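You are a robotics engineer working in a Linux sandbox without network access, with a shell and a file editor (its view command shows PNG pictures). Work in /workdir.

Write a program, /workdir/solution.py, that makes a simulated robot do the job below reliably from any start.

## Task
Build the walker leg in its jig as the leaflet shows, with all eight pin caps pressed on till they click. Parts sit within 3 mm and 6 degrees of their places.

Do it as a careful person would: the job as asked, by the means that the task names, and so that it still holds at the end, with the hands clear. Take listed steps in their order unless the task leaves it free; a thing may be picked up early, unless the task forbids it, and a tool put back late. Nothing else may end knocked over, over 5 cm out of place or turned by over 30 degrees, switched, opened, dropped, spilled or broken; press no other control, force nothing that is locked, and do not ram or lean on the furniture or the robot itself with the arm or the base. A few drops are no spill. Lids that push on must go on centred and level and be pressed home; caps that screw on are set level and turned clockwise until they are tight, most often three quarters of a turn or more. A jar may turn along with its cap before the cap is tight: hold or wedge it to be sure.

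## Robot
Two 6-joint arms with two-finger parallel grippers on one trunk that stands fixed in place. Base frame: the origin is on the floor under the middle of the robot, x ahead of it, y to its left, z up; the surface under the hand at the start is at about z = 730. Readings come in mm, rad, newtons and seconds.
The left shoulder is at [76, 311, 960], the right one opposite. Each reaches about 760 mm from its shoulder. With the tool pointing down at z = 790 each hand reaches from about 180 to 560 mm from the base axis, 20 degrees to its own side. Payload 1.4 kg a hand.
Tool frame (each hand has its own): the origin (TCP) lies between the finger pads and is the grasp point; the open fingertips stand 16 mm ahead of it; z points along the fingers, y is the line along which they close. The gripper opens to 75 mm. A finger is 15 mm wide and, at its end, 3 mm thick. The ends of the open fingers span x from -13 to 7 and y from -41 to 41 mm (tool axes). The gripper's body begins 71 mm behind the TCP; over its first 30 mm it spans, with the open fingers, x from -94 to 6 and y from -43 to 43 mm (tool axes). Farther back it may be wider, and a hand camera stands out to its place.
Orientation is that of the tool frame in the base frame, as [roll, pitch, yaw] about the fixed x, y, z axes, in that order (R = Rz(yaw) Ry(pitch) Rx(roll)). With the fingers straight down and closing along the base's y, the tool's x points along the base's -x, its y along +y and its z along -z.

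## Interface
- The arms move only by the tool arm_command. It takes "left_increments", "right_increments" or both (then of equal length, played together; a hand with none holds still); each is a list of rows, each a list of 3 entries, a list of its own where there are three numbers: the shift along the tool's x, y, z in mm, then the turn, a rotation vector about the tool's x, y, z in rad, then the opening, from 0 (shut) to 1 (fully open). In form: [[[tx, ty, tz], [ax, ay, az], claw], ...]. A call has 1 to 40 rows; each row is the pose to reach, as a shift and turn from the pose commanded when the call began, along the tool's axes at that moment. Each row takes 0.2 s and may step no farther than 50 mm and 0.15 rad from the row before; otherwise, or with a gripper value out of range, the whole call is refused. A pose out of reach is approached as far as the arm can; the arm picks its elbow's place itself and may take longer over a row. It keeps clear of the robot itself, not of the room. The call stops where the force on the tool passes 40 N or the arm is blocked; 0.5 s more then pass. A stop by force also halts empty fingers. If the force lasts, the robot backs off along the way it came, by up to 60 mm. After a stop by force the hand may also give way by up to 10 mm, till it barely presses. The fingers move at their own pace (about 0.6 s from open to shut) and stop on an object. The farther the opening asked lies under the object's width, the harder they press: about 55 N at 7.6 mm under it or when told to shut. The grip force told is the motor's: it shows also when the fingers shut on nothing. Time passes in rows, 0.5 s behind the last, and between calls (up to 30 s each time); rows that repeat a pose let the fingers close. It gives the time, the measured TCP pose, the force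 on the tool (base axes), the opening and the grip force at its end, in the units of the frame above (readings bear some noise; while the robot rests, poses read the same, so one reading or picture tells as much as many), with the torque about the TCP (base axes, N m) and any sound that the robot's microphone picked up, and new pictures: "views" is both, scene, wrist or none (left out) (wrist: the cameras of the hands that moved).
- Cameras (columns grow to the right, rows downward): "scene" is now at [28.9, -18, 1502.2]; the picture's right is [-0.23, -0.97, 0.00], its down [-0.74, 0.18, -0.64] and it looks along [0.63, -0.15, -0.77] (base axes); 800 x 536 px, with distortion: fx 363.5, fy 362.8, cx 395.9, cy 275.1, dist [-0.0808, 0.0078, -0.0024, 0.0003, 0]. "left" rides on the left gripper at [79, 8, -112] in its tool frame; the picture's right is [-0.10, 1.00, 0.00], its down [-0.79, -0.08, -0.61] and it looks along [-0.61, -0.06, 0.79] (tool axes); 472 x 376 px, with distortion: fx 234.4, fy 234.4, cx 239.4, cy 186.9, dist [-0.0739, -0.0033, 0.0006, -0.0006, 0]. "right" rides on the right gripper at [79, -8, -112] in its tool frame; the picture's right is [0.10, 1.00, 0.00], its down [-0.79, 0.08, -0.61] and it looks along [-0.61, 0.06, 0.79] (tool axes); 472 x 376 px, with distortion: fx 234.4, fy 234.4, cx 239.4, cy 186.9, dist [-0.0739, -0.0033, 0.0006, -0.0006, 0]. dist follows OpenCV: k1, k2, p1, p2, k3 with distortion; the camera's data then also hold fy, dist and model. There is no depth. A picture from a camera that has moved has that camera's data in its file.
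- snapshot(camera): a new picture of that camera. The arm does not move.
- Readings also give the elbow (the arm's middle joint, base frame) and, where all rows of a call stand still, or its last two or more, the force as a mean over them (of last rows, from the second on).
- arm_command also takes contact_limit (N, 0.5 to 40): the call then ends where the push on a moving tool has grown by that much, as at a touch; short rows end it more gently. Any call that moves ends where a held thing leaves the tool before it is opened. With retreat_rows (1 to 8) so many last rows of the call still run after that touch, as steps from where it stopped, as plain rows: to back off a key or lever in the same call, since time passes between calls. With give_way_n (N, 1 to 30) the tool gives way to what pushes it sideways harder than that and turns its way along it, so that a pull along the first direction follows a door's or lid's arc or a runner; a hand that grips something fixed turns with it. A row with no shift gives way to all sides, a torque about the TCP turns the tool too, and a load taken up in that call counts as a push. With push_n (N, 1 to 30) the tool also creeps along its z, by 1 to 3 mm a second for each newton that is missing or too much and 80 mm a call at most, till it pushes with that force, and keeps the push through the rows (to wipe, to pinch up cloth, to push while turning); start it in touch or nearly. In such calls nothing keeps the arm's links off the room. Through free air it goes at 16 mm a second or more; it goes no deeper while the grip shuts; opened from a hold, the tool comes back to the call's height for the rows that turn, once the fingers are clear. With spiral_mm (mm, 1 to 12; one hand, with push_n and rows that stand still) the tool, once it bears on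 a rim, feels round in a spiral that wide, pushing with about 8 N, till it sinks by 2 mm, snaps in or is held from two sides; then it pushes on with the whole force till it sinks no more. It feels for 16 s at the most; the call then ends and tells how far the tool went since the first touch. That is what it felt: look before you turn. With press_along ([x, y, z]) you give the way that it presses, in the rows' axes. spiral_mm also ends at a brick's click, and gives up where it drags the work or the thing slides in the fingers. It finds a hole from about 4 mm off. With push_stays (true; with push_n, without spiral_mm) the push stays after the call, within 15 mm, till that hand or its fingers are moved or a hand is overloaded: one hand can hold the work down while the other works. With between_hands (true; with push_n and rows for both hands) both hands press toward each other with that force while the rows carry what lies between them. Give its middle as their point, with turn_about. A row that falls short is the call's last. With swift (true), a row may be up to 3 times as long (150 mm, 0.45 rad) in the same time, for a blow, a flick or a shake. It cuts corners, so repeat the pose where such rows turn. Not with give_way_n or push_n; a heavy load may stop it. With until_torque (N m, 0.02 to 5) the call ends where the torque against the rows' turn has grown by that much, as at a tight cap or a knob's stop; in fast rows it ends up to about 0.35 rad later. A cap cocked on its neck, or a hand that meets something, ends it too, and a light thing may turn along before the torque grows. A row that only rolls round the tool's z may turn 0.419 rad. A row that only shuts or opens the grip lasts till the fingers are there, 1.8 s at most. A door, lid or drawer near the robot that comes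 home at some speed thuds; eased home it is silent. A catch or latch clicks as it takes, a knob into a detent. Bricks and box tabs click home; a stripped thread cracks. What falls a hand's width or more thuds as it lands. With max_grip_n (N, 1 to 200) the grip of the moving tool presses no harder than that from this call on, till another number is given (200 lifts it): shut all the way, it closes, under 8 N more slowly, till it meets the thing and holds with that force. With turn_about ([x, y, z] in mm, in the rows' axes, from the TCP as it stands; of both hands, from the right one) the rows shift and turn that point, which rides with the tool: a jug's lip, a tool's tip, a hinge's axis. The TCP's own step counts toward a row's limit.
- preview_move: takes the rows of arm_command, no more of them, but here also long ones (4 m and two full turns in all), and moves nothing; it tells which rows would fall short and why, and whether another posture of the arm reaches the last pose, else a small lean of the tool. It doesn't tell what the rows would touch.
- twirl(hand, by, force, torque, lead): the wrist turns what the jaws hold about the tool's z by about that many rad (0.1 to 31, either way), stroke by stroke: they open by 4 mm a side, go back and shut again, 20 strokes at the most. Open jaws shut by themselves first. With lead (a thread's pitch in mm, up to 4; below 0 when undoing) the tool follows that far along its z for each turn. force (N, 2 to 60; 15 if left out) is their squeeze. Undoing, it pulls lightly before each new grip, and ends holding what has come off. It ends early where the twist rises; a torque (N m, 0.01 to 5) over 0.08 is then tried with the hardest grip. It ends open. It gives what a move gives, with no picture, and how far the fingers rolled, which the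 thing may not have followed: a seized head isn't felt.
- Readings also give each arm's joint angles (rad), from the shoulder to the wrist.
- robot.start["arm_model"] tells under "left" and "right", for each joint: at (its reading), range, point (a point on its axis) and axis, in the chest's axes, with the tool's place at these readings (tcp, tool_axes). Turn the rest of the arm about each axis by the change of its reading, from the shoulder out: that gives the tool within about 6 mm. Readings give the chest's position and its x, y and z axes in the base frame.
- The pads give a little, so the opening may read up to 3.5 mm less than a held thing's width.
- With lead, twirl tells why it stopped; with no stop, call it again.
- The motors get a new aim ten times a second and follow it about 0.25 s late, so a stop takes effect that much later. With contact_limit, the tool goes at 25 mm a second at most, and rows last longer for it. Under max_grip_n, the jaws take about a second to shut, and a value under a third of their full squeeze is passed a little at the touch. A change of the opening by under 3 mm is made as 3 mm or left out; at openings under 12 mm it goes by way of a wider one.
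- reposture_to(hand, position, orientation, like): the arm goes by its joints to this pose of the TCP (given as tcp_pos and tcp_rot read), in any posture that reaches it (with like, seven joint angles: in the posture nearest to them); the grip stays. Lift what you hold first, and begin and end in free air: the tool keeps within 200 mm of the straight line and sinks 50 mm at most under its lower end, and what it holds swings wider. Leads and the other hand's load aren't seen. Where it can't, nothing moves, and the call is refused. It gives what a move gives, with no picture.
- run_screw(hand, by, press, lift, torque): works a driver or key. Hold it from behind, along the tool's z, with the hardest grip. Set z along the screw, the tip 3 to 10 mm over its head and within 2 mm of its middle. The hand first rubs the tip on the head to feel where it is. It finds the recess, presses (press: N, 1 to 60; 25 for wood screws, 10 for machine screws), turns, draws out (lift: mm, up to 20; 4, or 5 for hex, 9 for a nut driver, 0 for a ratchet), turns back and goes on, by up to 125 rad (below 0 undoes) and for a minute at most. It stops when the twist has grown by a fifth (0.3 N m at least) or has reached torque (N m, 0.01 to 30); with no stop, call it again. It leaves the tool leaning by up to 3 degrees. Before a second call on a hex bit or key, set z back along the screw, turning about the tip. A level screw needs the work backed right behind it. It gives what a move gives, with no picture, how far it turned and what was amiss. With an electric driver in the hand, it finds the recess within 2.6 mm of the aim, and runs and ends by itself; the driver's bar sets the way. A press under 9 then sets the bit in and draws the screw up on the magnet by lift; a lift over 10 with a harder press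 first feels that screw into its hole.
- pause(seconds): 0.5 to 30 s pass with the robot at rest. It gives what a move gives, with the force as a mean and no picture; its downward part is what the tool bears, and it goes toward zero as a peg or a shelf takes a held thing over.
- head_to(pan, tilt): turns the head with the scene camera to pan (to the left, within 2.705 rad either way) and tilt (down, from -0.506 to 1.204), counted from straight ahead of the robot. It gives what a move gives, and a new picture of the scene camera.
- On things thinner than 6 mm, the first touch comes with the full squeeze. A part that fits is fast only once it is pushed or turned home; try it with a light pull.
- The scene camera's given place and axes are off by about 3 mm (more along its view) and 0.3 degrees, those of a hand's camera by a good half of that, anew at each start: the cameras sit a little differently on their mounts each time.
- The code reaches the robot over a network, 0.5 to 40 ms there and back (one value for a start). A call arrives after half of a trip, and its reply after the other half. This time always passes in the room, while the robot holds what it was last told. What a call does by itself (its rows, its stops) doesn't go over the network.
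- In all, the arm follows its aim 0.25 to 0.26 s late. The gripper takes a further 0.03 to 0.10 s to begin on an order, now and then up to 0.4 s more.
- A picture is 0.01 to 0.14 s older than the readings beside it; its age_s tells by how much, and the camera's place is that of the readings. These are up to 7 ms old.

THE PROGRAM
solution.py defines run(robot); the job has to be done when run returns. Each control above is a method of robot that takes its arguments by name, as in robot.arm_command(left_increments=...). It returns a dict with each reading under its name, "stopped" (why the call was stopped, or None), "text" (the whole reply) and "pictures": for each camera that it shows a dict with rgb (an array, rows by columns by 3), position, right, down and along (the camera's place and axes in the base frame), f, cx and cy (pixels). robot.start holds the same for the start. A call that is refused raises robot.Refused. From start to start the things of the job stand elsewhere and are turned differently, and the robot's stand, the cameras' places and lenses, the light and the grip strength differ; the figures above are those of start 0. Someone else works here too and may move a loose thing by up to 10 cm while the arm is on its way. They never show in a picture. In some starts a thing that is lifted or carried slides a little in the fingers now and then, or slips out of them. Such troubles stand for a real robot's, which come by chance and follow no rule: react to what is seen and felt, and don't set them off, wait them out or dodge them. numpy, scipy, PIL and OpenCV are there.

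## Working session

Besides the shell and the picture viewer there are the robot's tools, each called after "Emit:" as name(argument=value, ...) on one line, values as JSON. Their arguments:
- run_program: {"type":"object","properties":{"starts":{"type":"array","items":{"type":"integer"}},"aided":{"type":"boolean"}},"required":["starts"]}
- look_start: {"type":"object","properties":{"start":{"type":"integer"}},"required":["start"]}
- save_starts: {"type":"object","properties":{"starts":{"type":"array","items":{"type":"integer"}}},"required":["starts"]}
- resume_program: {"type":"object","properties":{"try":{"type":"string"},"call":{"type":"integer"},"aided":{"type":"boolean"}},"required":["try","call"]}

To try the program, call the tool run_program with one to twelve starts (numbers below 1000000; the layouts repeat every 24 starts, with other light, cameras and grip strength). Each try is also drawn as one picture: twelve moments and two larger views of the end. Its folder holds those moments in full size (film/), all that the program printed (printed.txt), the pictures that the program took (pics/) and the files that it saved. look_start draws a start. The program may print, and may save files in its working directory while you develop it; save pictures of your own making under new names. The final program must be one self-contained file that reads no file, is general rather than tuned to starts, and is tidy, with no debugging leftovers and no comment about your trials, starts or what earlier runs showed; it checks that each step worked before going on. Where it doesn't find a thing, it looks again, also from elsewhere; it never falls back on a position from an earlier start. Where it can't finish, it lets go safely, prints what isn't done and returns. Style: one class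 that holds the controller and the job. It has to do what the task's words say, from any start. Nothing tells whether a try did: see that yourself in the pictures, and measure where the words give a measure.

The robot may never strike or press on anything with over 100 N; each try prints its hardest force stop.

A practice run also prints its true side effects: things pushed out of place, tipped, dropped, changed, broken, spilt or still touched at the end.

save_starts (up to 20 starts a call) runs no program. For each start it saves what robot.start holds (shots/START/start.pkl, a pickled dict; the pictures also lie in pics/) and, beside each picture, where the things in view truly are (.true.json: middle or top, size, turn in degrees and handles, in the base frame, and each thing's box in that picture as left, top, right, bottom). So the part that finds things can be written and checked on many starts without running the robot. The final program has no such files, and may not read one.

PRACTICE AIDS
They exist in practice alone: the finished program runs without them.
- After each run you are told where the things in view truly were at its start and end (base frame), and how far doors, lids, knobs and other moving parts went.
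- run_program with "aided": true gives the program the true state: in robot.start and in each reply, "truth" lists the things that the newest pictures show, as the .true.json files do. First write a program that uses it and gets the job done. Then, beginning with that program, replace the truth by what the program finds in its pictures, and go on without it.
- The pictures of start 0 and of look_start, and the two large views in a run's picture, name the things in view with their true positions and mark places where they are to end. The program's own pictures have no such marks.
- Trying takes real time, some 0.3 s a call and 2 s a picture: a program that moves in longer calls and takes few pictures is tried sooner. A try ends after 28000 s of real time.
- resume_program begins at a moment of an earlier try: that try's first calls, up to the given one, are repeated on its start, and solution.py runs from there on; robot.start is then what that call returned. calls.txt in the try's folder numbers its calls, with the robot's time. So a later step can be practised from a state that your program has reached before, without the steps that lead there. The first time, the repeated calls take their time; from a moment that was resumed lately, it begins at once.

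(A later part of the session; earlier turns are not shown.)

```bash
cd /workdir; ls; ls dev runs; wc -l dev/*.py
```

```text
crop.py
dev
mont.py
pics
runs
shots
show_truth.py
solution.py
start0
tab.py
dev:
base.py
bund.py
e1.py
e2.py
e3.py
e4.py
eng.py
fr.py
kin.py
kin2.py
kin3.py
rect.py
shapes.py
sheet.py

runs:
003_start2
004_start0
005_start14
006_start22
007_start1
008_start1
   84 dev/base.py
   55 dev/bund.py
   17 dev/e1.py
   36 dev/e2.py
   32 dev/e3.py
   31 dev/e4.py
  168 dev/eng.py
   23 dev/fr.py
   41 dev/kin.py
   27 dev/kin2.py
   12 dev/kin3.py
   17 dev/rect.py
   32 dev/shapes.py
   20 dev/sheet.py
  595 total
```

```bash
cd /workdir; cat dev/base.py dev/eng.py dev/shapes.py
```

```text
import numpy as np, pickle, os, sys, time
from scipy.spatial.transform import Rotation as Rot
def rpy(v): return Rot.from_euler('xyz',v).as_matrix()
DOWN=np.diag([-1.,1,-1])
def rz(a): return Rot.from_rotvec([0,0,a]).as_matrix()
def ry(a): return Rot.from_rotvec([0,a,0]).as_matrix()
def rx(a): return Rot.from_rotvec([a,0,0]).as_matrix()
def toolR(yaw,pitch=0,az=None):
    "yaw: turn about vertical; pitch: fingers lean toward azimuth az"
    az=yaw if az is None else az
    return rz(az)@ry(-pitch)@rz(yaw-az)@DOWN
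class X:
    def __init__(s,robot):
        s.r=robot; s.last=robot.start; s.log=[('start',{},robot.start)]
        s.cmd={h:(np.array(robot.start[h+'_tcp_pos']),rpy(robot.start[h+'_tcp_rot'])) for h in('left','right')}
        s.claw={'left':1.,'right':1.}
    def call(s,name,**k):
        r=getattr(s.r,name)(**k); s.log.append((name,k,r,{h:s.cmd[h] for h in s.cmd}))
        if 'left_tcp_pos' in r: s.last=r
        return r
    def go(s,h,p,R,claw=None,step=40,views='none',hold=0,**k):
        p0,R0=s.cmd[h]; p=np.array(p,float)
        d=R0.T@(p-p0); w=Rot.from_matrix(R0.T@R).as_rotvec()
        n=int(max(1,np.ceil(np.linalg.norm(d)/step),np.ceil(np.linalg.norm(w)/0.14)))
        if claw is not None: s.claw[h]=claw
        rows=[[list(d*i/n),list(w*i/n),s.claw[h]] for i in list(range(1,n+1))+[n]*hold]
        s.cmd[h]=(p,R)
        r=s.call('arm_command',**{h+'_increments':rows},views=views,**k)
        e=np.array(r[h+'_tcp_pos'])-p; a=np.degrees(Rot.from_matrix(rpy(r[h+'_tcp_rot'])@R.T).as_rotvec())
        print(len(s.log)-1,h,'to',p.round(1),'err',e.round(1),a.round(1),'F',r[h+'_contact_force'],'w',r[h+'_gripper_width'],r['stopped'])
        return r
    def save(s): pickle.dump(s.log,open('log.pkl','wb'))
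LIM=np.array([[-2.583,3.019],[-1.535,2.059],[0.035,3.054],[-1.535,1.535],[0.035,3.106],[-2.059,2.059]])
def ik(h,p,R):
    "six joint angles (as read, without the dummy) or None"
    s=1 if h=='left' else -1
    W=np.array(p,float)-166.3*R[:,2]-44*R[:,0]-[60,300*s,960]
    az=np.arctan2(W[1],W[0]); Rl=rz(-az)@R
    z=Rl[:,2]; side=np.arcsin(np.clip(z[1],-1,1)); phi=np.arctan2(-z[2],z[0])
    R5=ry(phi)@rz(side); x=R5.T@Rl[:,0]
    roll=np.arctan2(x[1],-x[2])
    a=np.hypot(W[0],W[1])-20-74*np.cos(phi); b=W[2]+74*np.sin(phi)
    L1,L2=264,np.hypot(245,60); d=np.hypot(a,b)
    if d>L1+L2-1 or d<60: return None
    q2=np.arctan2(a,b)-np.arccos((L1*L1+d*d-L2*L2)/(2*L1*d))
    q3=np.pi-np.arccos((L1*L1+L2*L2-d*d)/(2*L1*L2))+np.arctan2(60,245)
    return np.array([-s*az,q2,q3,phi-q2-q3+np.pi/2,np.pi/2+s*side,-s*roll])
def margin(h,p,R):
    q=ik(h,p,R)
    if q is None: return -1
    return min((q-LIM[:,0]).min(),(LIM[:,1]-q).min(),q[2]-0.45)
CAM={'left':np.array([79,8,-112.]),'right':np.array([79,-8,-112.])}
def view_pose(h,target,R,dist,ang):
    "tool pose so that the target is seen ang rad from tool z toward -x"
    d=np.array([-np.sin(ang),0,np.cos(ang)])
    return np.array(target)-R@(CAM[h]+dist*d)
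def fk(h,q):
    s=1 if h=='left' else -1
    R=rz(-s*q[0]); p=np.array([60,300*s,960.])+R@[20,0,0]
    R=R@ry(q[1]); p=p+R@[0,0,264]
    R=R@ry(q[2]-np.pi/2); p=p+R@[245,0,60]
    R=R@ry(q[3]); p=p+R@[74,0,0]
    R=R@rz(s*(q[4]-np.pi/2))@rx(-s*q[5])@ry(np.pi/2)
    return p+R@[44,0,166.3],R
def goj(s,h,p,R,claw=None,views='none',hold=0,lift=0,**k):
    p0,R0=s.cmd[h]; q0=ik(h,p0,R0); q1=ik(h,p,R); p=np.array(p,float)
    if claw is not None: s.claw[h]=claw
    for n in range(1,41):
        P=[(p0,R0)]
        for i in range(1,n+1):
            u=i/n; a,b=fk(h,q0+(q1-q0)*u)
            zmin=p0[2]+(p[2]-p0[2])*u+lift*min(1,4*u,4*(1-u))
            if a[2]<zmin: a=a+[0,0,zmin-a[2]]
            P.append((a,b))
        P[-1]=(p,R)
        if all(np.linalg.norm(a[0]-b[0])<45 and Rot.from_matrix(a[1].T@b[1]).magnitude()<0.14 for a,b in zip(P,P[1:])): break
    rows=[[list(R0.T@(a-p0)),list(Rot.from_matrix(R0.T@b).as_rotvec()),s.claw[h]] for a,b in P[1:]+[P[-1]]*hold]
    pv=s.r.preview_move(**{h+'_increments':rows})
    if 'short' in pv['text']:
        print('skip',p.round(),pv['text'][:150]); return None
    s.cmd[h]=(p,R)
    r=s.call('arm_command',**{h+'_increments':rows},views=views,**k)
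    return r
X.goj=goj
import cv2, numpy as np
from types import SimpleNamespace as NS
from scipy.spatial.transform import Rotation
cv2.setNumThreads(1)
np.set_printoptions(suppress=True,precision=2,linewidth=170)

def rot(v): return cv2.Rodrigues(np.asarray(v,float))[0]
def rotvec(R): return Rotation.from_matrix(R[:3,:3]).as_rotvec()
def pose(p=(0,0,0),R=None):
    T=np.eye(4); T[:3,3]=p
    if R is not None: T[:3,:3]=R
    return T
def inv(T): return pose(-T[:3,:3].T@T[:3,3],T[:3,:3].T)
def apply(T,P): return np.asarray(P,float)@T[:3,:3].T+T[:3,3]
def rz(a): return rot([0,0,a])

def circle(x,y,r,n=24):
    a=np.arange(n)*2*np.pi/n
    return np.c_[x+r*1.004*np.cos(a),y+r*1.004*np.sin(a)]
def outline(corners):
    out=[]
    for i,c in enumerate(corners):
        p=np.array(c[:2],float)
        if len(c)<3: out.append(p); continue
        a=np.array(corners[i-1][:2])-p; b=np.array(corners[(i+1)%len(corners)][:2])-p
        a/=np.linalg.norm(a); b/=np.linalg.norm(b)
        for t in np.linspace(0,np.pi/2,6): out.append(p+c[2]*(a*(1-np.sin(t))+b*(1-np.cos(t))))
    return np.array(out)
def box(x,y,r,cx=0,cy=0): return outline([(cx-x,cy-y,r),(cx+x,cy-y,r),(cx+x,cy+y,r),(cx-x,cy+y,r)])

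def model(solids,marks=(),step=2.0,tone=0):
    """solids: (rings, z0, z1, weight)."""
    rows=[]; walls=[]
    up=np.array([0,0,1.])
    def add(a,b,n1,n2,kind,w,pol=(0,0)):
        L=np.linalg.norm(b-a); n=max(1,int(L/step+0.37))
        for u in (np.arange(n)+.5)/n: rows.append(np.r_[a+u*(b-a),(b-a)/L,n1,n2,kind,w*min(1,L/n/step),pol])
    for rings,z0,z1,w in solids:
        walls.append((np.vstack(rings),np.vstack([np.roll(r,-1,0) for r in rings]),z0,z1))
        if not w: continue
        for j,r in enumerate(rings):
            d=np.roll(r,-1,0)-r; d/=np.linalg.norm(d,axis=1)[:,None]
            N=np.c_[d[:,1],-d[:,0],0*d[:,0]]
            for i in range(len(r)):
                a,b=r[i],r[(i+1)%len(r)]
                add(np.r_[a,z1],np.r_[b,z1],N[i],up,1,w,(-tone,tone*(j>0)))
                add(np.r_[a,z0],np.r_[b,z0],N[i],-up,1,w,(tone,0))
                add(np.r_[a,z0],np.r_[a,z1],N[i],N[i-1],N[i]@N[i-1]<.85,w)
    for r,z,w in marks:
        for a,b in zip(r,np.roll(r,-1,0)): add(np.r_[a,z],np.r_[b,z],up,up,1,w)
    A=np.array(rows)
    return NS(P=A[:,:3],T=A[:,3:6],N1=A[:,6:9],N2=A[:,9:12],sharp=A[:,12]>0,w=A[:,13],tone=A[:,14:16],walls=walls)

def hidden(m,P,eye):
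    """Which of the points P (model frame) the model hides from the eye."""
    D=eye-P; L=np.linalg.norm(D,axis=1); D=D/L[:,None]; out=np.zeros(len(P),bool)
    dz=np.where(np.abs(D[:,2])<1e-6,1e-6,D[:,2])
    for A,B,z0,z1 in m.walls:
        ta,tb=(z0+.05-P[:,2])/dz,(z1-.05-P[:,2])/dz
        lo,hi=np.maximum(np.minimum(ta,tb),.6),np.minimum(np.maximum(ta,tb),L)
        c=(A.min(0)+A.max(0))/2; rad=np.linalg.norm(A-c,axis=1).max()
        side=np.abs(D[:,0]*(c[1]-P[:,1])-D[:,1]*(c[0]-P[:,0]))<=rad*np.hypot(D[:,0],D[:,1])
        k=np.flatnonzero((hi>lo)&side&~out)
        if not len(k): continue
        p,d=P[k,:2],D[k,:2]; off=(d[:,0]*p[:,1]-d[:,1]*p[:,0])[:,None]; n=np.c_[-d[:,1],d[:,0]]
        sa,sb=n@A.T-off,n@B.T-off
        i,j=np.nonzero((sa>0)!=(sb>0))
        x=A[j]+(B[j]-A[j])*(sa[i,j]/(sa[i,j]-sb[i,j]))[:,None]
        t=((x-p[i])*d[i]).sum(1)/(d[i]**2).sum(1)
        before=np.bincount(i,t<lo[k][i],len(k)); within=np.bincount(i,(t>=lo[k][i])&(t<=hi[k][i]),len(k))
        out[k]=(before%2==1)|(within>0)
    return out

def view(p):
    v=NS(rgb=p['rgb'],img=p['rgb'].astype(np.float32),f=np.array([p['f'],p.get('fy',p['f'])]),c=np.array([p['cx'],p['cy']]),k=np.array(p.get('dist',np.zeros(5)),float))
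    U,_,V=np.linalg.svd(np.c_[p['right'],p['down'],p['along']])
    v.T=pose(p['position'],U@V); v.free=np.ones(v.img.shape[:2],bool)
    v.free[:3]=v.free[-3:]=False; v.free[:,:3]=v.free[:,-3:]=False
    v.maps=None
    return v
def project(v,C):
    z=np.maximum(C[...,2],1e-3); x,y=C[...,0]/z,C[...,1]/z; r=x*x+y*y; k=v.k
    rr=np.minimum(r,2.2); g=1+rr*(k[0]+rr*(k[1]+rr*k[4]))
    x,y=np.clip(x,-5,5),np.clip(y,-5,5)
    return np.stack([x*g+2*k[2]*x*y+k[3]*(rr+2*x*x),y*g+k[2]*(rr+2*y*y)+2*k[3]*x*y],-1)*v.f+v.c
def rays(v,uv):
    K=np.array([[v.f[0],0,v.c[0]],[0,v.f[1],v.c[1]],[0,0,1]])
    a=cv2.undistortPoints(np.asarray(uv,float).reshape(-1,1,2),K,v.k)[:,0]
    return np.c_[a,np.ones(len(a))]
def usable(v,uv):
    h,w=v.free.shape
    return v.free[np.clip(uv[:,1].round(),0,h-1).astype(int),np.clip(uv[:,0].round(),0,w-1).astype(int)]
def visible(v,m,T,others=()):
    """Indices of the model's edge samples seen with the model at T (camera frame)."""
    eye=inv(T)[:3,3]; D=eye-m.P
    f1,f2=(m.N1*D).sum(1)>0,(m.N2*D).sum(1)>0
    k=np.flatnonzero((f1!=f2)|(f1&f2&m.sharp))
    C=apply(T,m.P[k]); k=k[(C[:,2]>20)&usable(v,project(v,C))]
    k=k[~hidden(m,m.P[k],eye)]
    for o,To in others:
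        I=inv(To); k=k[~hidden(o,apply(I@T,m.P[k]),I[:3,3])]
    return k
def trace(v,m,T,k):
    C=apply(T,m.P[k]); uv=project(v,C); t=project(v,C+.1*m.T[k]@T[:3,:3].T)-uv
    L=np.linalg.norm(t,axis=1)+1e-9; t/=L[:,None]
    return C,uv,np.c_[-t[:,1],t[:,0]],np.minimum(1,L*10*1.5)
def tones(m,T,k):
    return np.where(((inv(T)[:3,3]-m.P[k])*m.N1[k]).sum(1)>0,m.tone[k,0],m.tone[k,1])
def find_edges(v,uv,n,reach,tone=0):
    """Offset along n and strength of the likeliest edge near each point."""
    s=np.arange(-np.ceil(reach)-1.5,np.ceil(reach)+1.6,.5,dtype=np.float32)
    G=(uv[:,None]+s[None,:,None]*n[:,None]).astype(np.float32); t=np.c_[n[:,1],-n[:,0]].astype(np.float32)[:,None]
    prof=sum(cv2.remap(v.img,G+a*t,None,cv2.INTER_CUBIC,borderMode=cv2.BORDER_REPLICATE) for a in(-1,0,1))/3
    D=(prof[:,3:]+prof[:,2:-1]*.5-prof[:,1:-2]*.5-prof[:,:-3])/1.75; g=np.linalg.norm(D,axis=2); s=(s[3:]+s[:-3])/2
    mid=g[:,1:-1]; peak=(mid>=g[:,:-2])&(mid>g[:,2:])&(D[:,1:-1].sum(2)*np.reshape(tone,(-1,1))>=0)
    score=peak*np.sqrt(np.maximum(mid-3,0))*np.exp(-.5*(s[1:-1]/(.7*reach))**2)
    j=score.argmax(1)+1; i=np.arange(len(j)); a,b,c=g[i,j-1],g[i,j],g[i,j+1]
    d=s[j]+.25*(a-c)/np.minimum(a-2*b+c,-1e-6)
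    ok=score[i,j-1]>0
    return np.where(ok,d,0),np.where(ok,b,0)
def jac(v,C,n):
    g=np.c_[n*v.f/C[:,2:],np.zeros(len(C))]; g[:,2]=-(g[:,:2]*C[:,:2]).sum(1)/C[:,2]
    return g
def fit(v,m,T,others=(),reaches=(5,4,3,2,2,1.5,1.5),sig=(10,.1)):
    for reach in reaches:
        k=visible(v,m,T,others)
        if len(k)<8: return T,0,0
        C,uv,n,fs=trace(v,m,T,k); d,g=find_edges(v,uv,n,reach,tones(m,T,k))
        G=jac(v,C,n); J=np.c_[G,np.cross(C-T[:3,3],G)]; w0=m.w[k]*fs*g*g/(g*g+150); x=np.zeros(6)
        for _ in range(3):
            w=w0/(1+((d-J@x)/(.25*reach))**2)
            x=np.linalg.solve(J.T@(J*w[:,None])+np.diag(np.repeat(1/np.square(sig),3)),J.T@(w*d))
        T=pose(T[:3,3]+x[:3],rot(x[3:])@T[:3,:3])
    e=d-J@x; W=m.w[k]*fs
    return T,(w0*np.exp(-.5*(e/.6)**2)).sum()/W.sum(),W.sum()
def edge_maps(v):
    if v.maps is None:
        b=cv2.GaussianBlur(v.img,(0,0),.8); gx,gy=cv2.Sobel(b,-1,1,0)/8,cv2.Sobel(b,-1,0,1)/8
        M=[]
        for a in np.arange(8)*np.pi/8:
            g=np.linalg.norm(gx*np.cos(a)+gy*np.sin(a),axis=2); o=np.linalg.norm(-gx*np.sin(a)+gy*np.cos(a),axis=2)
            g=np.maximum(g-o,0); M.append(cv2.GaussianBlur((g*g/(g*g+60)*v.free).astype(np.float32),(0,0),1.))
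        v.maps=np.pad(np.array(M),((0,0),(60,60),(60,60)))
    return v.maps
def slide(v,m,T,reach,others=()):
    """Best shift of the model in the picture; the pose turned about the camera by it, and its score."""
    k=visible(v,m,T,others)
    if len(k)<8: return T,0
    C,uv,n,fs=trace(v,m,T,k); M=edge_maps(v); w=m.w[k]*fs
    b=np.round(np.arctan2(n[:,1],n[:,0])*8/np.pi).astype(int)%8; q=uv.round().astype(int)+60
    S=np.zeros((2*reach+1,2*reach+1),np.float32)
    for bi,(x,y),wi in zip(b,q,w): S+=wi*M[bi,y-reach:y+reach+1,x-reach:x+reach+1]
    y,x=np.unravel_index(S.argmax(),S.shape); c=np.average(uv,0,w)
    a,b=rays(v,[c,c+[x-reach,y-reach]]); a/=np.linalg.norm(a); b/=np.linalg.norm(b)
    return pose(R=rot(np.cross(a,b)))@T,S.max()/w.sum()
def draw(v,items,sc=3,crop=None):
    im=cv2.resize(v.rgb[...,::-1],None,fx=sc,fy=sc,interpolation=cv2.INTER_CUBIC);U=[]
    for i,(m,T) in enumerate(items):
        k=visible(v,m,T,[o for j,o in enumerate(items) if j!=i]); uv=project(v,apply(T,m.P[k]));U.append(uv)
        for x,y in (uv+.5)*sc-.5: cv2.circle(im,(int(x*16),int(y*16)),12,(255,0,255),-1,cv2.LINE_AA,4)
    if crop:
        U=np.vstack(U);c=((U.min(0)+U.max(0))/2*sc).astype(int) if len(U) else np.array([200,200]);im=np.pad(im,((crop,crop),(crop,crop),(0,0)))[c[1]:c[1]+2*crop,c[0]:c[0]+2*crop]
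    return im
def sheet(ims,cols,f='/tmp/m.png'):
    h=max(i.shape[0] for i in ims);w=max(i.shape[1] for i in ims)
    M=np.zeros(((len(ims)+cols-1)//cols*h,cols*w,3),np.uint8)
    for k,i in enumerate(ims): M[k//cols*h:k//cols*h+i.shape[0],k%cols*w:k%cols*w+i.shape[1]]=i
    cv2.imwrite(f,M)
from eng import *
def pins(pts,p): return [([circle(x,y,p['pr'],16)],p['h'],p['ph'],.4) for x,y in pts]
def hip(p):
    x,y,c=p['x'],p['y'],p['c']
    o=outline([(-x+c,-y),(x,-y),(x,y),(-x+c,y),(-x,y-c),(-x,-y+c)])
    return model([([o],0,p['h'],1)]+pins([(p['px'],p['py']),(p['px'],-p['py'])],p),[(circle(p['rx'],0,p['rr']),p['h'],1)])
def knee(p):
    return model([([box(p['x'],p['y'],p['r'])],0,p['h'],1)]+pins([(p['px1'],p['py']),(p['px1'],-p['py']),(p['px2'],p['py']),(p['px2'],-p['py'])],p),[(circle(p['rx'],0,p['rr']),p['h'],1)])
def foot(p):
    x,y,c=p['x'],p['y'],p['dc']
    o=outline([(-x,-y,p['r']),(x,-y,p['r']),(x,c-p['d0']),(p['dx'],c-p['d1']),(p['dx'],c+p['d1']),(x,c+p['d0']),(x,y),(p['tx'],y),(p['kx'],p['by']),(-x,p['by'],p['r'])])
    return model([([o],0,p['h'],1)]+pins([(p['px'],p['pc']+p['py']),(p['px'],p['pc']-p['py'])],p))
def sole(p):
    x,y,c,b=p['x'],p['y'],p['dc'],p['b']
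    o=outline([(b,-y),(x,-y,p['r']),(x,y,p['r']),(b,y),(b,c+p['d0']),(-x,c+p['d1']),(-x,c-p['d1']),(b,c-p['d0'])])
    return model([([o],0,p['h'],1)])
def link(p):
    a=np.linspace(-np.pi/2,np.pi/2,11);e=np.c_[p['l']+p['r']*np.cos(a),p['r']*np.sin(a)]
    return model([([np.vstack([e,-e]),circle(p['l'],0,p['hr'],16)[::-1],circle(-p['l'],0,p['hr'],16)[::-1]],0,p['h'],1)])
def jig(p):
    x,y,c=p['hw'],p['hh'],p['hc']
    H=outline([(-x+c,-y),(x,-y),(x,y),(-x+c,y),(-x,y-c),(-x,-y+c)])+[p['hx'],p['hy']]
    K=box(p['kw'],p['kh'],p['kr'],p['kx'],p['ky'])
    F=outline([(p['f0'],p['fy0'],3),(p['f1'],p['fy0']),(p['f1'],p['fy1']),(p['f2'],p['fy1']),(p['f2'],p['fy2']),(p['f1'],p['fy2']),(p['f1'],p['fy3']),(p['f3'],p['fy3']),(p['f4'],p['fy4']),(p['f0'],p['fy4'],3)])
    o=box(p['x'],p['y'],p['r'])
    return model([([o,H[::-1],K[::-1],F[::-1]],p['zf'],18,1),([o],0,p['zf'],0)],step=3,tone=1)
PAR={'hip':dict(x=24.5,y=27,c=9,h=16,px=13.5,py=17,pr=3,ph=30.7,rx=-9.5,rr=8),
'knee':dict(x=26,y=27,r=6,h=16,px1=-15,px2=15,py=17,pr=3,ph=30.7,rx=0,rr=8),
'foot':dict(x=20,y=39.5,r=3,dc=-12.5,d0=6.8,d1=10.55,dx=10.6,tx=13,kx=2.3,by=14.5,h=16,px=-9,pc=-12.5,py=17,pr=3,ph=30.7),
'sole':dict(x=9,y=42,r=2,b=0.4,dc=-13,d0=6,d1=10,h=16),
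'link':dict(l=37.335,r=7,hr=3.5,h=8),
'jig':dict(x=150,y=59,r=6,zf=13,hw=25,hh=27.5,hc=9.3,hx=-102.5,hy=-11,kw=26.5,kh=27.5,kr=6.7,kx=-4,ky=15,f0=85.5,f1=125.7,f2=135.9,f3=118.7,f4=108.1,fy0=-38.5,fy1=-40.9,fy2=44.9,fy3=41.5,fy4=16.5)}
```

```bash
cd /workdir; cat dev/bund.py dev/kin.py dev/kin2.py dev/rect.py; cat show_truth.py; ls start0/pics shots/0 shots/0/pics
```

```text
from shapes import *
from rect import load,pic
import sys,pickle
FM=None
def mask_fingers(v,h):
    m=np.zeros(v.free.shape,np.uint8)
    P=np.array([[0,376],[0,300],[75,270],[110,215],[178,150],[190,150],[192,255],[294,255],[294,143],[312,143],[385,210],[425,270],[472,300],[472,376]]) if h=='left' else np.array([[0,376],[0,300],[55,265],[100,205],[172,140],[190,140],[190,255],[292,255],[292,150],[312,150],[370,210],[410,265],[472,300],[472,376]])
    cv2.fillPoly(m,[P],1); v.free&=m==0
def getv(L,i):
    h,p=next(iter(L[i][2]['pictures'].items())); v=view(p); v.hand=h; v.i=i; v.r=L[i][2]
    if h!='scene': mask_fingers(v,h)
    return v
def init(v,m,Tw,reach=30):
    best=[]
    for a in np.radians([-6,-3,0,3,6]):
        T=inv(v.T)@Tw@pose(R=rz(a)); T,s=slide(v,m,T,reach); best.append(fit(v,m,T,reaches=(9,9,7,5,4,3,2,2,1.5,1.5)))
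    best.append(fit(v,m,inv(v.T)@Tw,reaches=(20,20,15,12,9,9,7,5,4,3,2,2,1.5,1.5)))
    return max(best,key=lambda a:a[1])
def bundle(fn,p,V,Ts,fixed,iters=8):
    free=[k for k in p if k not in fixed]
    for it in range(iters):
        m=fn(p); dP=np.array([(fn({**p,k:p[k]+1e-5}).P-m.P)/1e-5 for k in free])
        reach=3 if it<3 else 1.5; nf=len(free)+1; H=np.eye(nf+6*len(V))*1e-2; b=np.zeros(len(H)); E=[]
        for j,(v,T) in enumerate(zip(V,Ts)):
            k=visible(v,m,T); C,uv,n,fs=trace(v,m,T,k); d,g=find_edges(v,uv,n,reach,tones(m,T,k)); G=jac(v,C,n)
            e=uv+n*d[:,None]; lum=[cv2.remap(v.img,(e+s*n)[None].astype(np.float32),None,cv2.INTER_LINEAR)[0].mean(1) for s in(-1.5,1.5)]
            J=np.c_[np.einsum('fnk,nk->nf',dP[:,k],G@T[:3,:3]),(lum[0]-lum[1])/(lum[0]+lum[1]+1),G,np.cross(C-T[:3,3],G)]
            w=m.w[k]*fs*g*g/(g*g+150)/(1+(d/(.25*reach))**2); I=np.r_[np.arange(nf),nf+6*j+np.arange(6)]
            H[np.ix_(I,I)]+=J.T@(J*w[:,None]); b[I]+=J.T@(w*d); E.append(d[g>12])
        H[np.arange(nf),np.arange(nf)]+=.3
        x=np.linalg.solve(H,b)
        for k,a in zip(free,x): p[k]+=a
        for j in range(len(V)): a=x[nf+6*j:][:6]; Ts[j]=pose(Ts[j][:3,3]+a[:3],rot(a[3:])@Ts[j][:3,:3])
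    print(fn.__name__,len(V),'mad %.2f bias %.2f'%(np.median(abs(np.concatenate(E))),x[nf-1]),{k:round(float(a),2) for k,a in p.items()})
if __name__=='__main__':
    A=load('005');B=load('006')
    def W(x,y,yaw): return pose([x,y,742],rz(np.radians(yaw)))
    D={'hip':[(A,range(12,20),W(395,277,123))],'knee':[(B,range(21,25),W(516,60,-62)),(A,range(63,70),W(474,-45,-155))],
    'foot':[(A,range(21,29),W(479,60,-9)),(B,range(52,59),W(487,-100,52))],'sole':[(B,range(59,66),W(483,-340,5))],
    'link':[(A,range(30,34),W(445,205,0)),(B,range(25,27),W(279,73,-17))],'jig':[(A,list(range(5,11))+list(range(42,62)),W(349,-21,89)),(B,list(range(4,12))+list(range(32,52)),W(256,-134,93))]}
    FIX={'hip':['y'],'knee':['y'],'foot':['y'],'sole':['y'],'link':['l'],'jig':['y']}
    ims=[]
    for name in sys.argv[1:]:
        fn=globals()[name];p=PAR[name];V=[];Ts=[];m=fn(p)
        for L,I,Tw in D[name]:
            for i in I:
                if not L[i][2].get('pictures'): continue
                v=getv(L,i);T,s,n=init(v,m,Tw); V.append(v);Ts.append(T); v.s=s
        print([round(float(v.s),2) for v in V])
        bundle(fn,p,V,Ts,FIX[name]);m=fn(p)
        S=[fit(v,m,T)[1] for v,T in zip(V,Ts)];print(np.array(S))
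        K=[j for j,s in enumerate(S) if s>np.median(S)*.75];V=[V[j] for j in K];Ts=[Ts[j] for j in K]
        bundle(fn,p,V,Ts,FIX[name]);m=fn(p)
        ims+=[draw(v,[(m,T)],3,190) if name!='jig' else draw(v,[(m,T)],2)[:500] for v,T in list(zip(V,Ts))[::max(1,len(V)//4)][:4]]
    sheet(ims,4 if name!='jig' else 2)
from bund import *
from scipy.optimize import least_squares
def rx(a): return rot([a,0,0])
def ry(a): return rot([0,a,0])
def chain(h,q,ex=None):
    s=1 if h=='left' else -1
    P=[np.array([60,300*s,960.])];A=[np.array([0,0,-s])];R=rz(-s*q[0])
    P.append(P[-1]+R@[20,0,0]);A.append(R[:,1]);R=R@ry(q[1])
    P.append(P[-1]+R@[0,0,264]);A.append(R[:,1]);R=R@ry(q[2]-np.pi/2)
    P.append(P[-1]+R@[245,0,60]);A.append(R[:,1]);R=R@ry(q[3])
    P.append(P[-1]+R@[74,0,0]);A.append(s*R[:,2]);R=R@rz(s*(q[4]-np.pi/2))
    P.append(P[-1]);A.append(-s*R[:,0]);R=R@rx(-s*q[5])@ry(np.pi/2)
    return pose(P[-1]+R@[44,0,166.3],R),np.array(P),np.array(A)
def grav(h,q):
    T,P,A=chain(h,q)
    C=[(P[1]+P[2])/2,(P[2]+P[3])/2,(P[3]+P[4])/2,P[4]+T[:3,2]*75]; M=[1.4,1.0,.45,1.0]; first=[1,2,3,5]
    return np.array([sum(A[j]@np.cross(c-P[j],[0,0,-9.81*m]) for c,m,f in zip(C,M,first) if f>=j)/1000 for j in range(6)])
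def readT(r,h): return pose(r[h+'_tcp_pos'],Rotation.from_euler('xyz',r[h+'_tcp_rot']).as_matrix())
def info(v,m,T):
    k=visible(v,m,T);C,uv,n,fs=trace(v,m,T,k);d,g=find_edges(v,uv,n,1.5,tones(m,T,k));G=jac(v,C,n);J=np.c_[G,np.cross(C,G)]
    w=m.w[k]*fs*g*g/(g*g+150)/(1+(d/.4)**2);return J.T@(J*w[:,None])
def collect(L,Tw,I):
    m=jig(PAR['jig']);out=[]
    for i in I:
        if i>=len(L) or not L[i][2].get('pictures'): continue
        v=getv(L,i)
        if v.hand=='scene':continue
        T,s,n=init(v,m,Tw)
        if n<60: continue
        q=np.delete(v.r[v.hand+'_joint angles'],2);qp=np.delete(next(e[2] for e in L[i-1::-1] if 'left_elbow' in e[2])[v.hand+'_joint angles'],2)
        out.append(NS(i=i,h=v.hand,T=T,s=s,H=info(v,m,T),q=q,dq=q-qp,Tr=readT(v.r,v.hand),Tc=v.T))
    return out
if __name__=='__main__':
    A=load('005');B=load('006')
    def W(x,y,yaw): return pose([x,y,742],rz(np.radians(yaw)))
    D=[(W(349,-21,89),collect(A,W(349,-21,89),list(range(5,11))+list(range(42,67)))),(W(256,-134,93),collect(B,W(256,-134,93),list(range(4,12))+list(range(32,52))))]
    pickle.dump(D,open('/tmp/kin.pkl','wb'))
    for Tw,O in D:
        for o in O:
            Tt=Tw@inv(o.T)@inv(o.Tc)@o.Tr
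            print(o.i,o.h[0],'%.2f'%o.s,Tt[:3,3]-o.Tr[:3,3],np.degrees(rotvec(Tt[:3,:3]@o.Tr[:3,:3].T)),o.q)
from kin import *
D=pickle.load(open('/tmp/kin.pkl','rb'))
def predict(o,a,terms):
    g=o.g
    dq=a[:6]+('c' in terms)*a[6:12]*g/10+('b' in terms)*a[12:18]*np.tanh(g/.05)+('d' in terms)*a[18:24]*np.sign(o.dq)+('s' in terms)*a[24:30]*(o.q-[.6,.5,1.7,.8,1.5,0])
    T=chain(o.h,o.q+dq)[0]@inv(chain(o.h,o.q)[0])
    if 'B' in terms: T=pose(a[36:39]*300+[60,300*(1 if o.h=='left' else -1),960],rot(a[39:42]*.3))@pose([-60,-300*(1 if o.h=='left' else -1),-960])@T
    return T@o.Tc@pose(a[30:33]*30,rot(a[33:36]*.06))
for Tw,O in D:
  for h in('left','right'):
    S=[o for o in O if o.h==h and o.s>.38]
    if len(S)<12: continue
    for o in S: o.g=grav(h,o.q)
    for terms in ['c','cd','cB','cdB','cdsB']:
        def res(a,show=False):
            out=[];E=[]
            for o in S:
                Tj=Tw@pose([a[42]*30,a[43]*30,0],rz(a[44]*.1))
                X=inv(predict(o,a,terms))@Tj@inv(o.T); e=np.r_[X[:3,3],rotvec(X)]
                C=np.linalg.inv(o.H)*4+np.diag([.3**2]*3+[.001**2]*3)
                out.append(np.linalg.cholesky(np.linalg.inv(C)).T@e)
                p=apply(X,[0,0,140])-[0,0,140];E.append(np.r_[p,np.degrees(e[3:])])
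            if show: return np.array(E)
            return np.r_[np.concatenate(out),a/.04]
        r=least_squares(res,np.zeros(45),loss='soft_l1',f_scale=2); a=r.x;E=res(a,True)
        print(h,len(S),'%-5s'%terms,'cost %.0f'%r.cost,'rms',np.sqrt(np.median(E**2,0))*1.48)
        print('     off',np.degrees(a[:6]),*[f'{t} {np.degrees(a[6*i+6:6*i+12])}' for i,t in enumerate('cbds') if t in terms],'cam',a[30:33]*30,np.degrees(a[33:36]*.06),*(['B',a[36:39]*300,np.degrees(a[39:42]*.3)] if 'B' in terms else []))
import pickle,glob,cv2,numpy as np
np.set_printoptions(suppress=True,precision=2,linewidth=160)
def load(run): return pickle.load(open(glob.glob(f'/workdir/runs/{run}*/log.pkl')[0],'rb'))
def proj(p,X):
    R=np.array([p['right'],p['down'],p['along']]);c=(X-p['position'])@R.T
    x=c[...,0]/c[...,2];y=c[...,1]/c[...,2];r=x*x+y*y;k=p['dist']
    g=1+k[0]*r+k[1]*r*r
    return np.stack([p['f']*(x*g+2*k[2]*x*y+k[3]*(r+2*x*x))+p['cx'],p['fy']*(y*g+k[2]*(r+2*y*y)+2*k[3]*x*y)+p['cy']],-1)
def rect(p,c,yaw,w,h,s=8,grid=10):
    u,v=np.meshgrid(np.arange(-w*s,w*s)/s,-np.arange(-h*s,h*s)/s)
    a=np.radians(yaw);X=np.stack([c[0]+u*np.cos(a)-v*np.sin(a),c[1]+u*np.sin(a)+v*np.cos(a),0*u+c[2]],-1)
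    m=proj(p,X).astype(np.float32);im=cv2.remap(p['rgb'][...,::-1].copy(),m[...,0],m[...,1],cv2.INTER_CUBIC)
    o=im.copy()
    for x in range(-w//grid*grid,w,grid): cv2.line(o,(int((x+w)*s),0),(int((x+w)*s),o.shape[0]),(255,255,0) if x else (0,0,255),1)
    for y in range(-h//grid*grid,h,grid): cv2.line(o,(0,int((h-y)*s)),(o.shape[1],int((h-y)*s)),(255,255,0) if y else (0,0,255),1)
    return cv2.addWeighted(im,.75,o,.25,0)
def pic(L,i): return next(iter(L[i][2]['pictures'].values()))
import json,sys
for s in sys.argv[1:]:
    d=json.load(open(f'shots/{s}/pics/000_scene.true.json'))
    print('start',s,[k for k in d if k!='things'])
    for t in d['things']:
        print('  ',t['name'],t['centre'],t['size'],t['yaw'],t['tilt'],t['foot_top_z'],{k:v for k,v in t.items() if k not in('name','centre','size','yaw','tilt','foot_top_z','box')})
shots/0:
pics
start.pkl

shots/0/pics:
000_left.json
000_left.png
000_left.true.json
000_right.json
000_right.png
000_right.true.json
000_scene.json
000_scene.png
000_scene.true.json

start0/pics:
000_left.json
000_left.png
000_right.json
000_right.png
000_scene.json
000_scene.png
```

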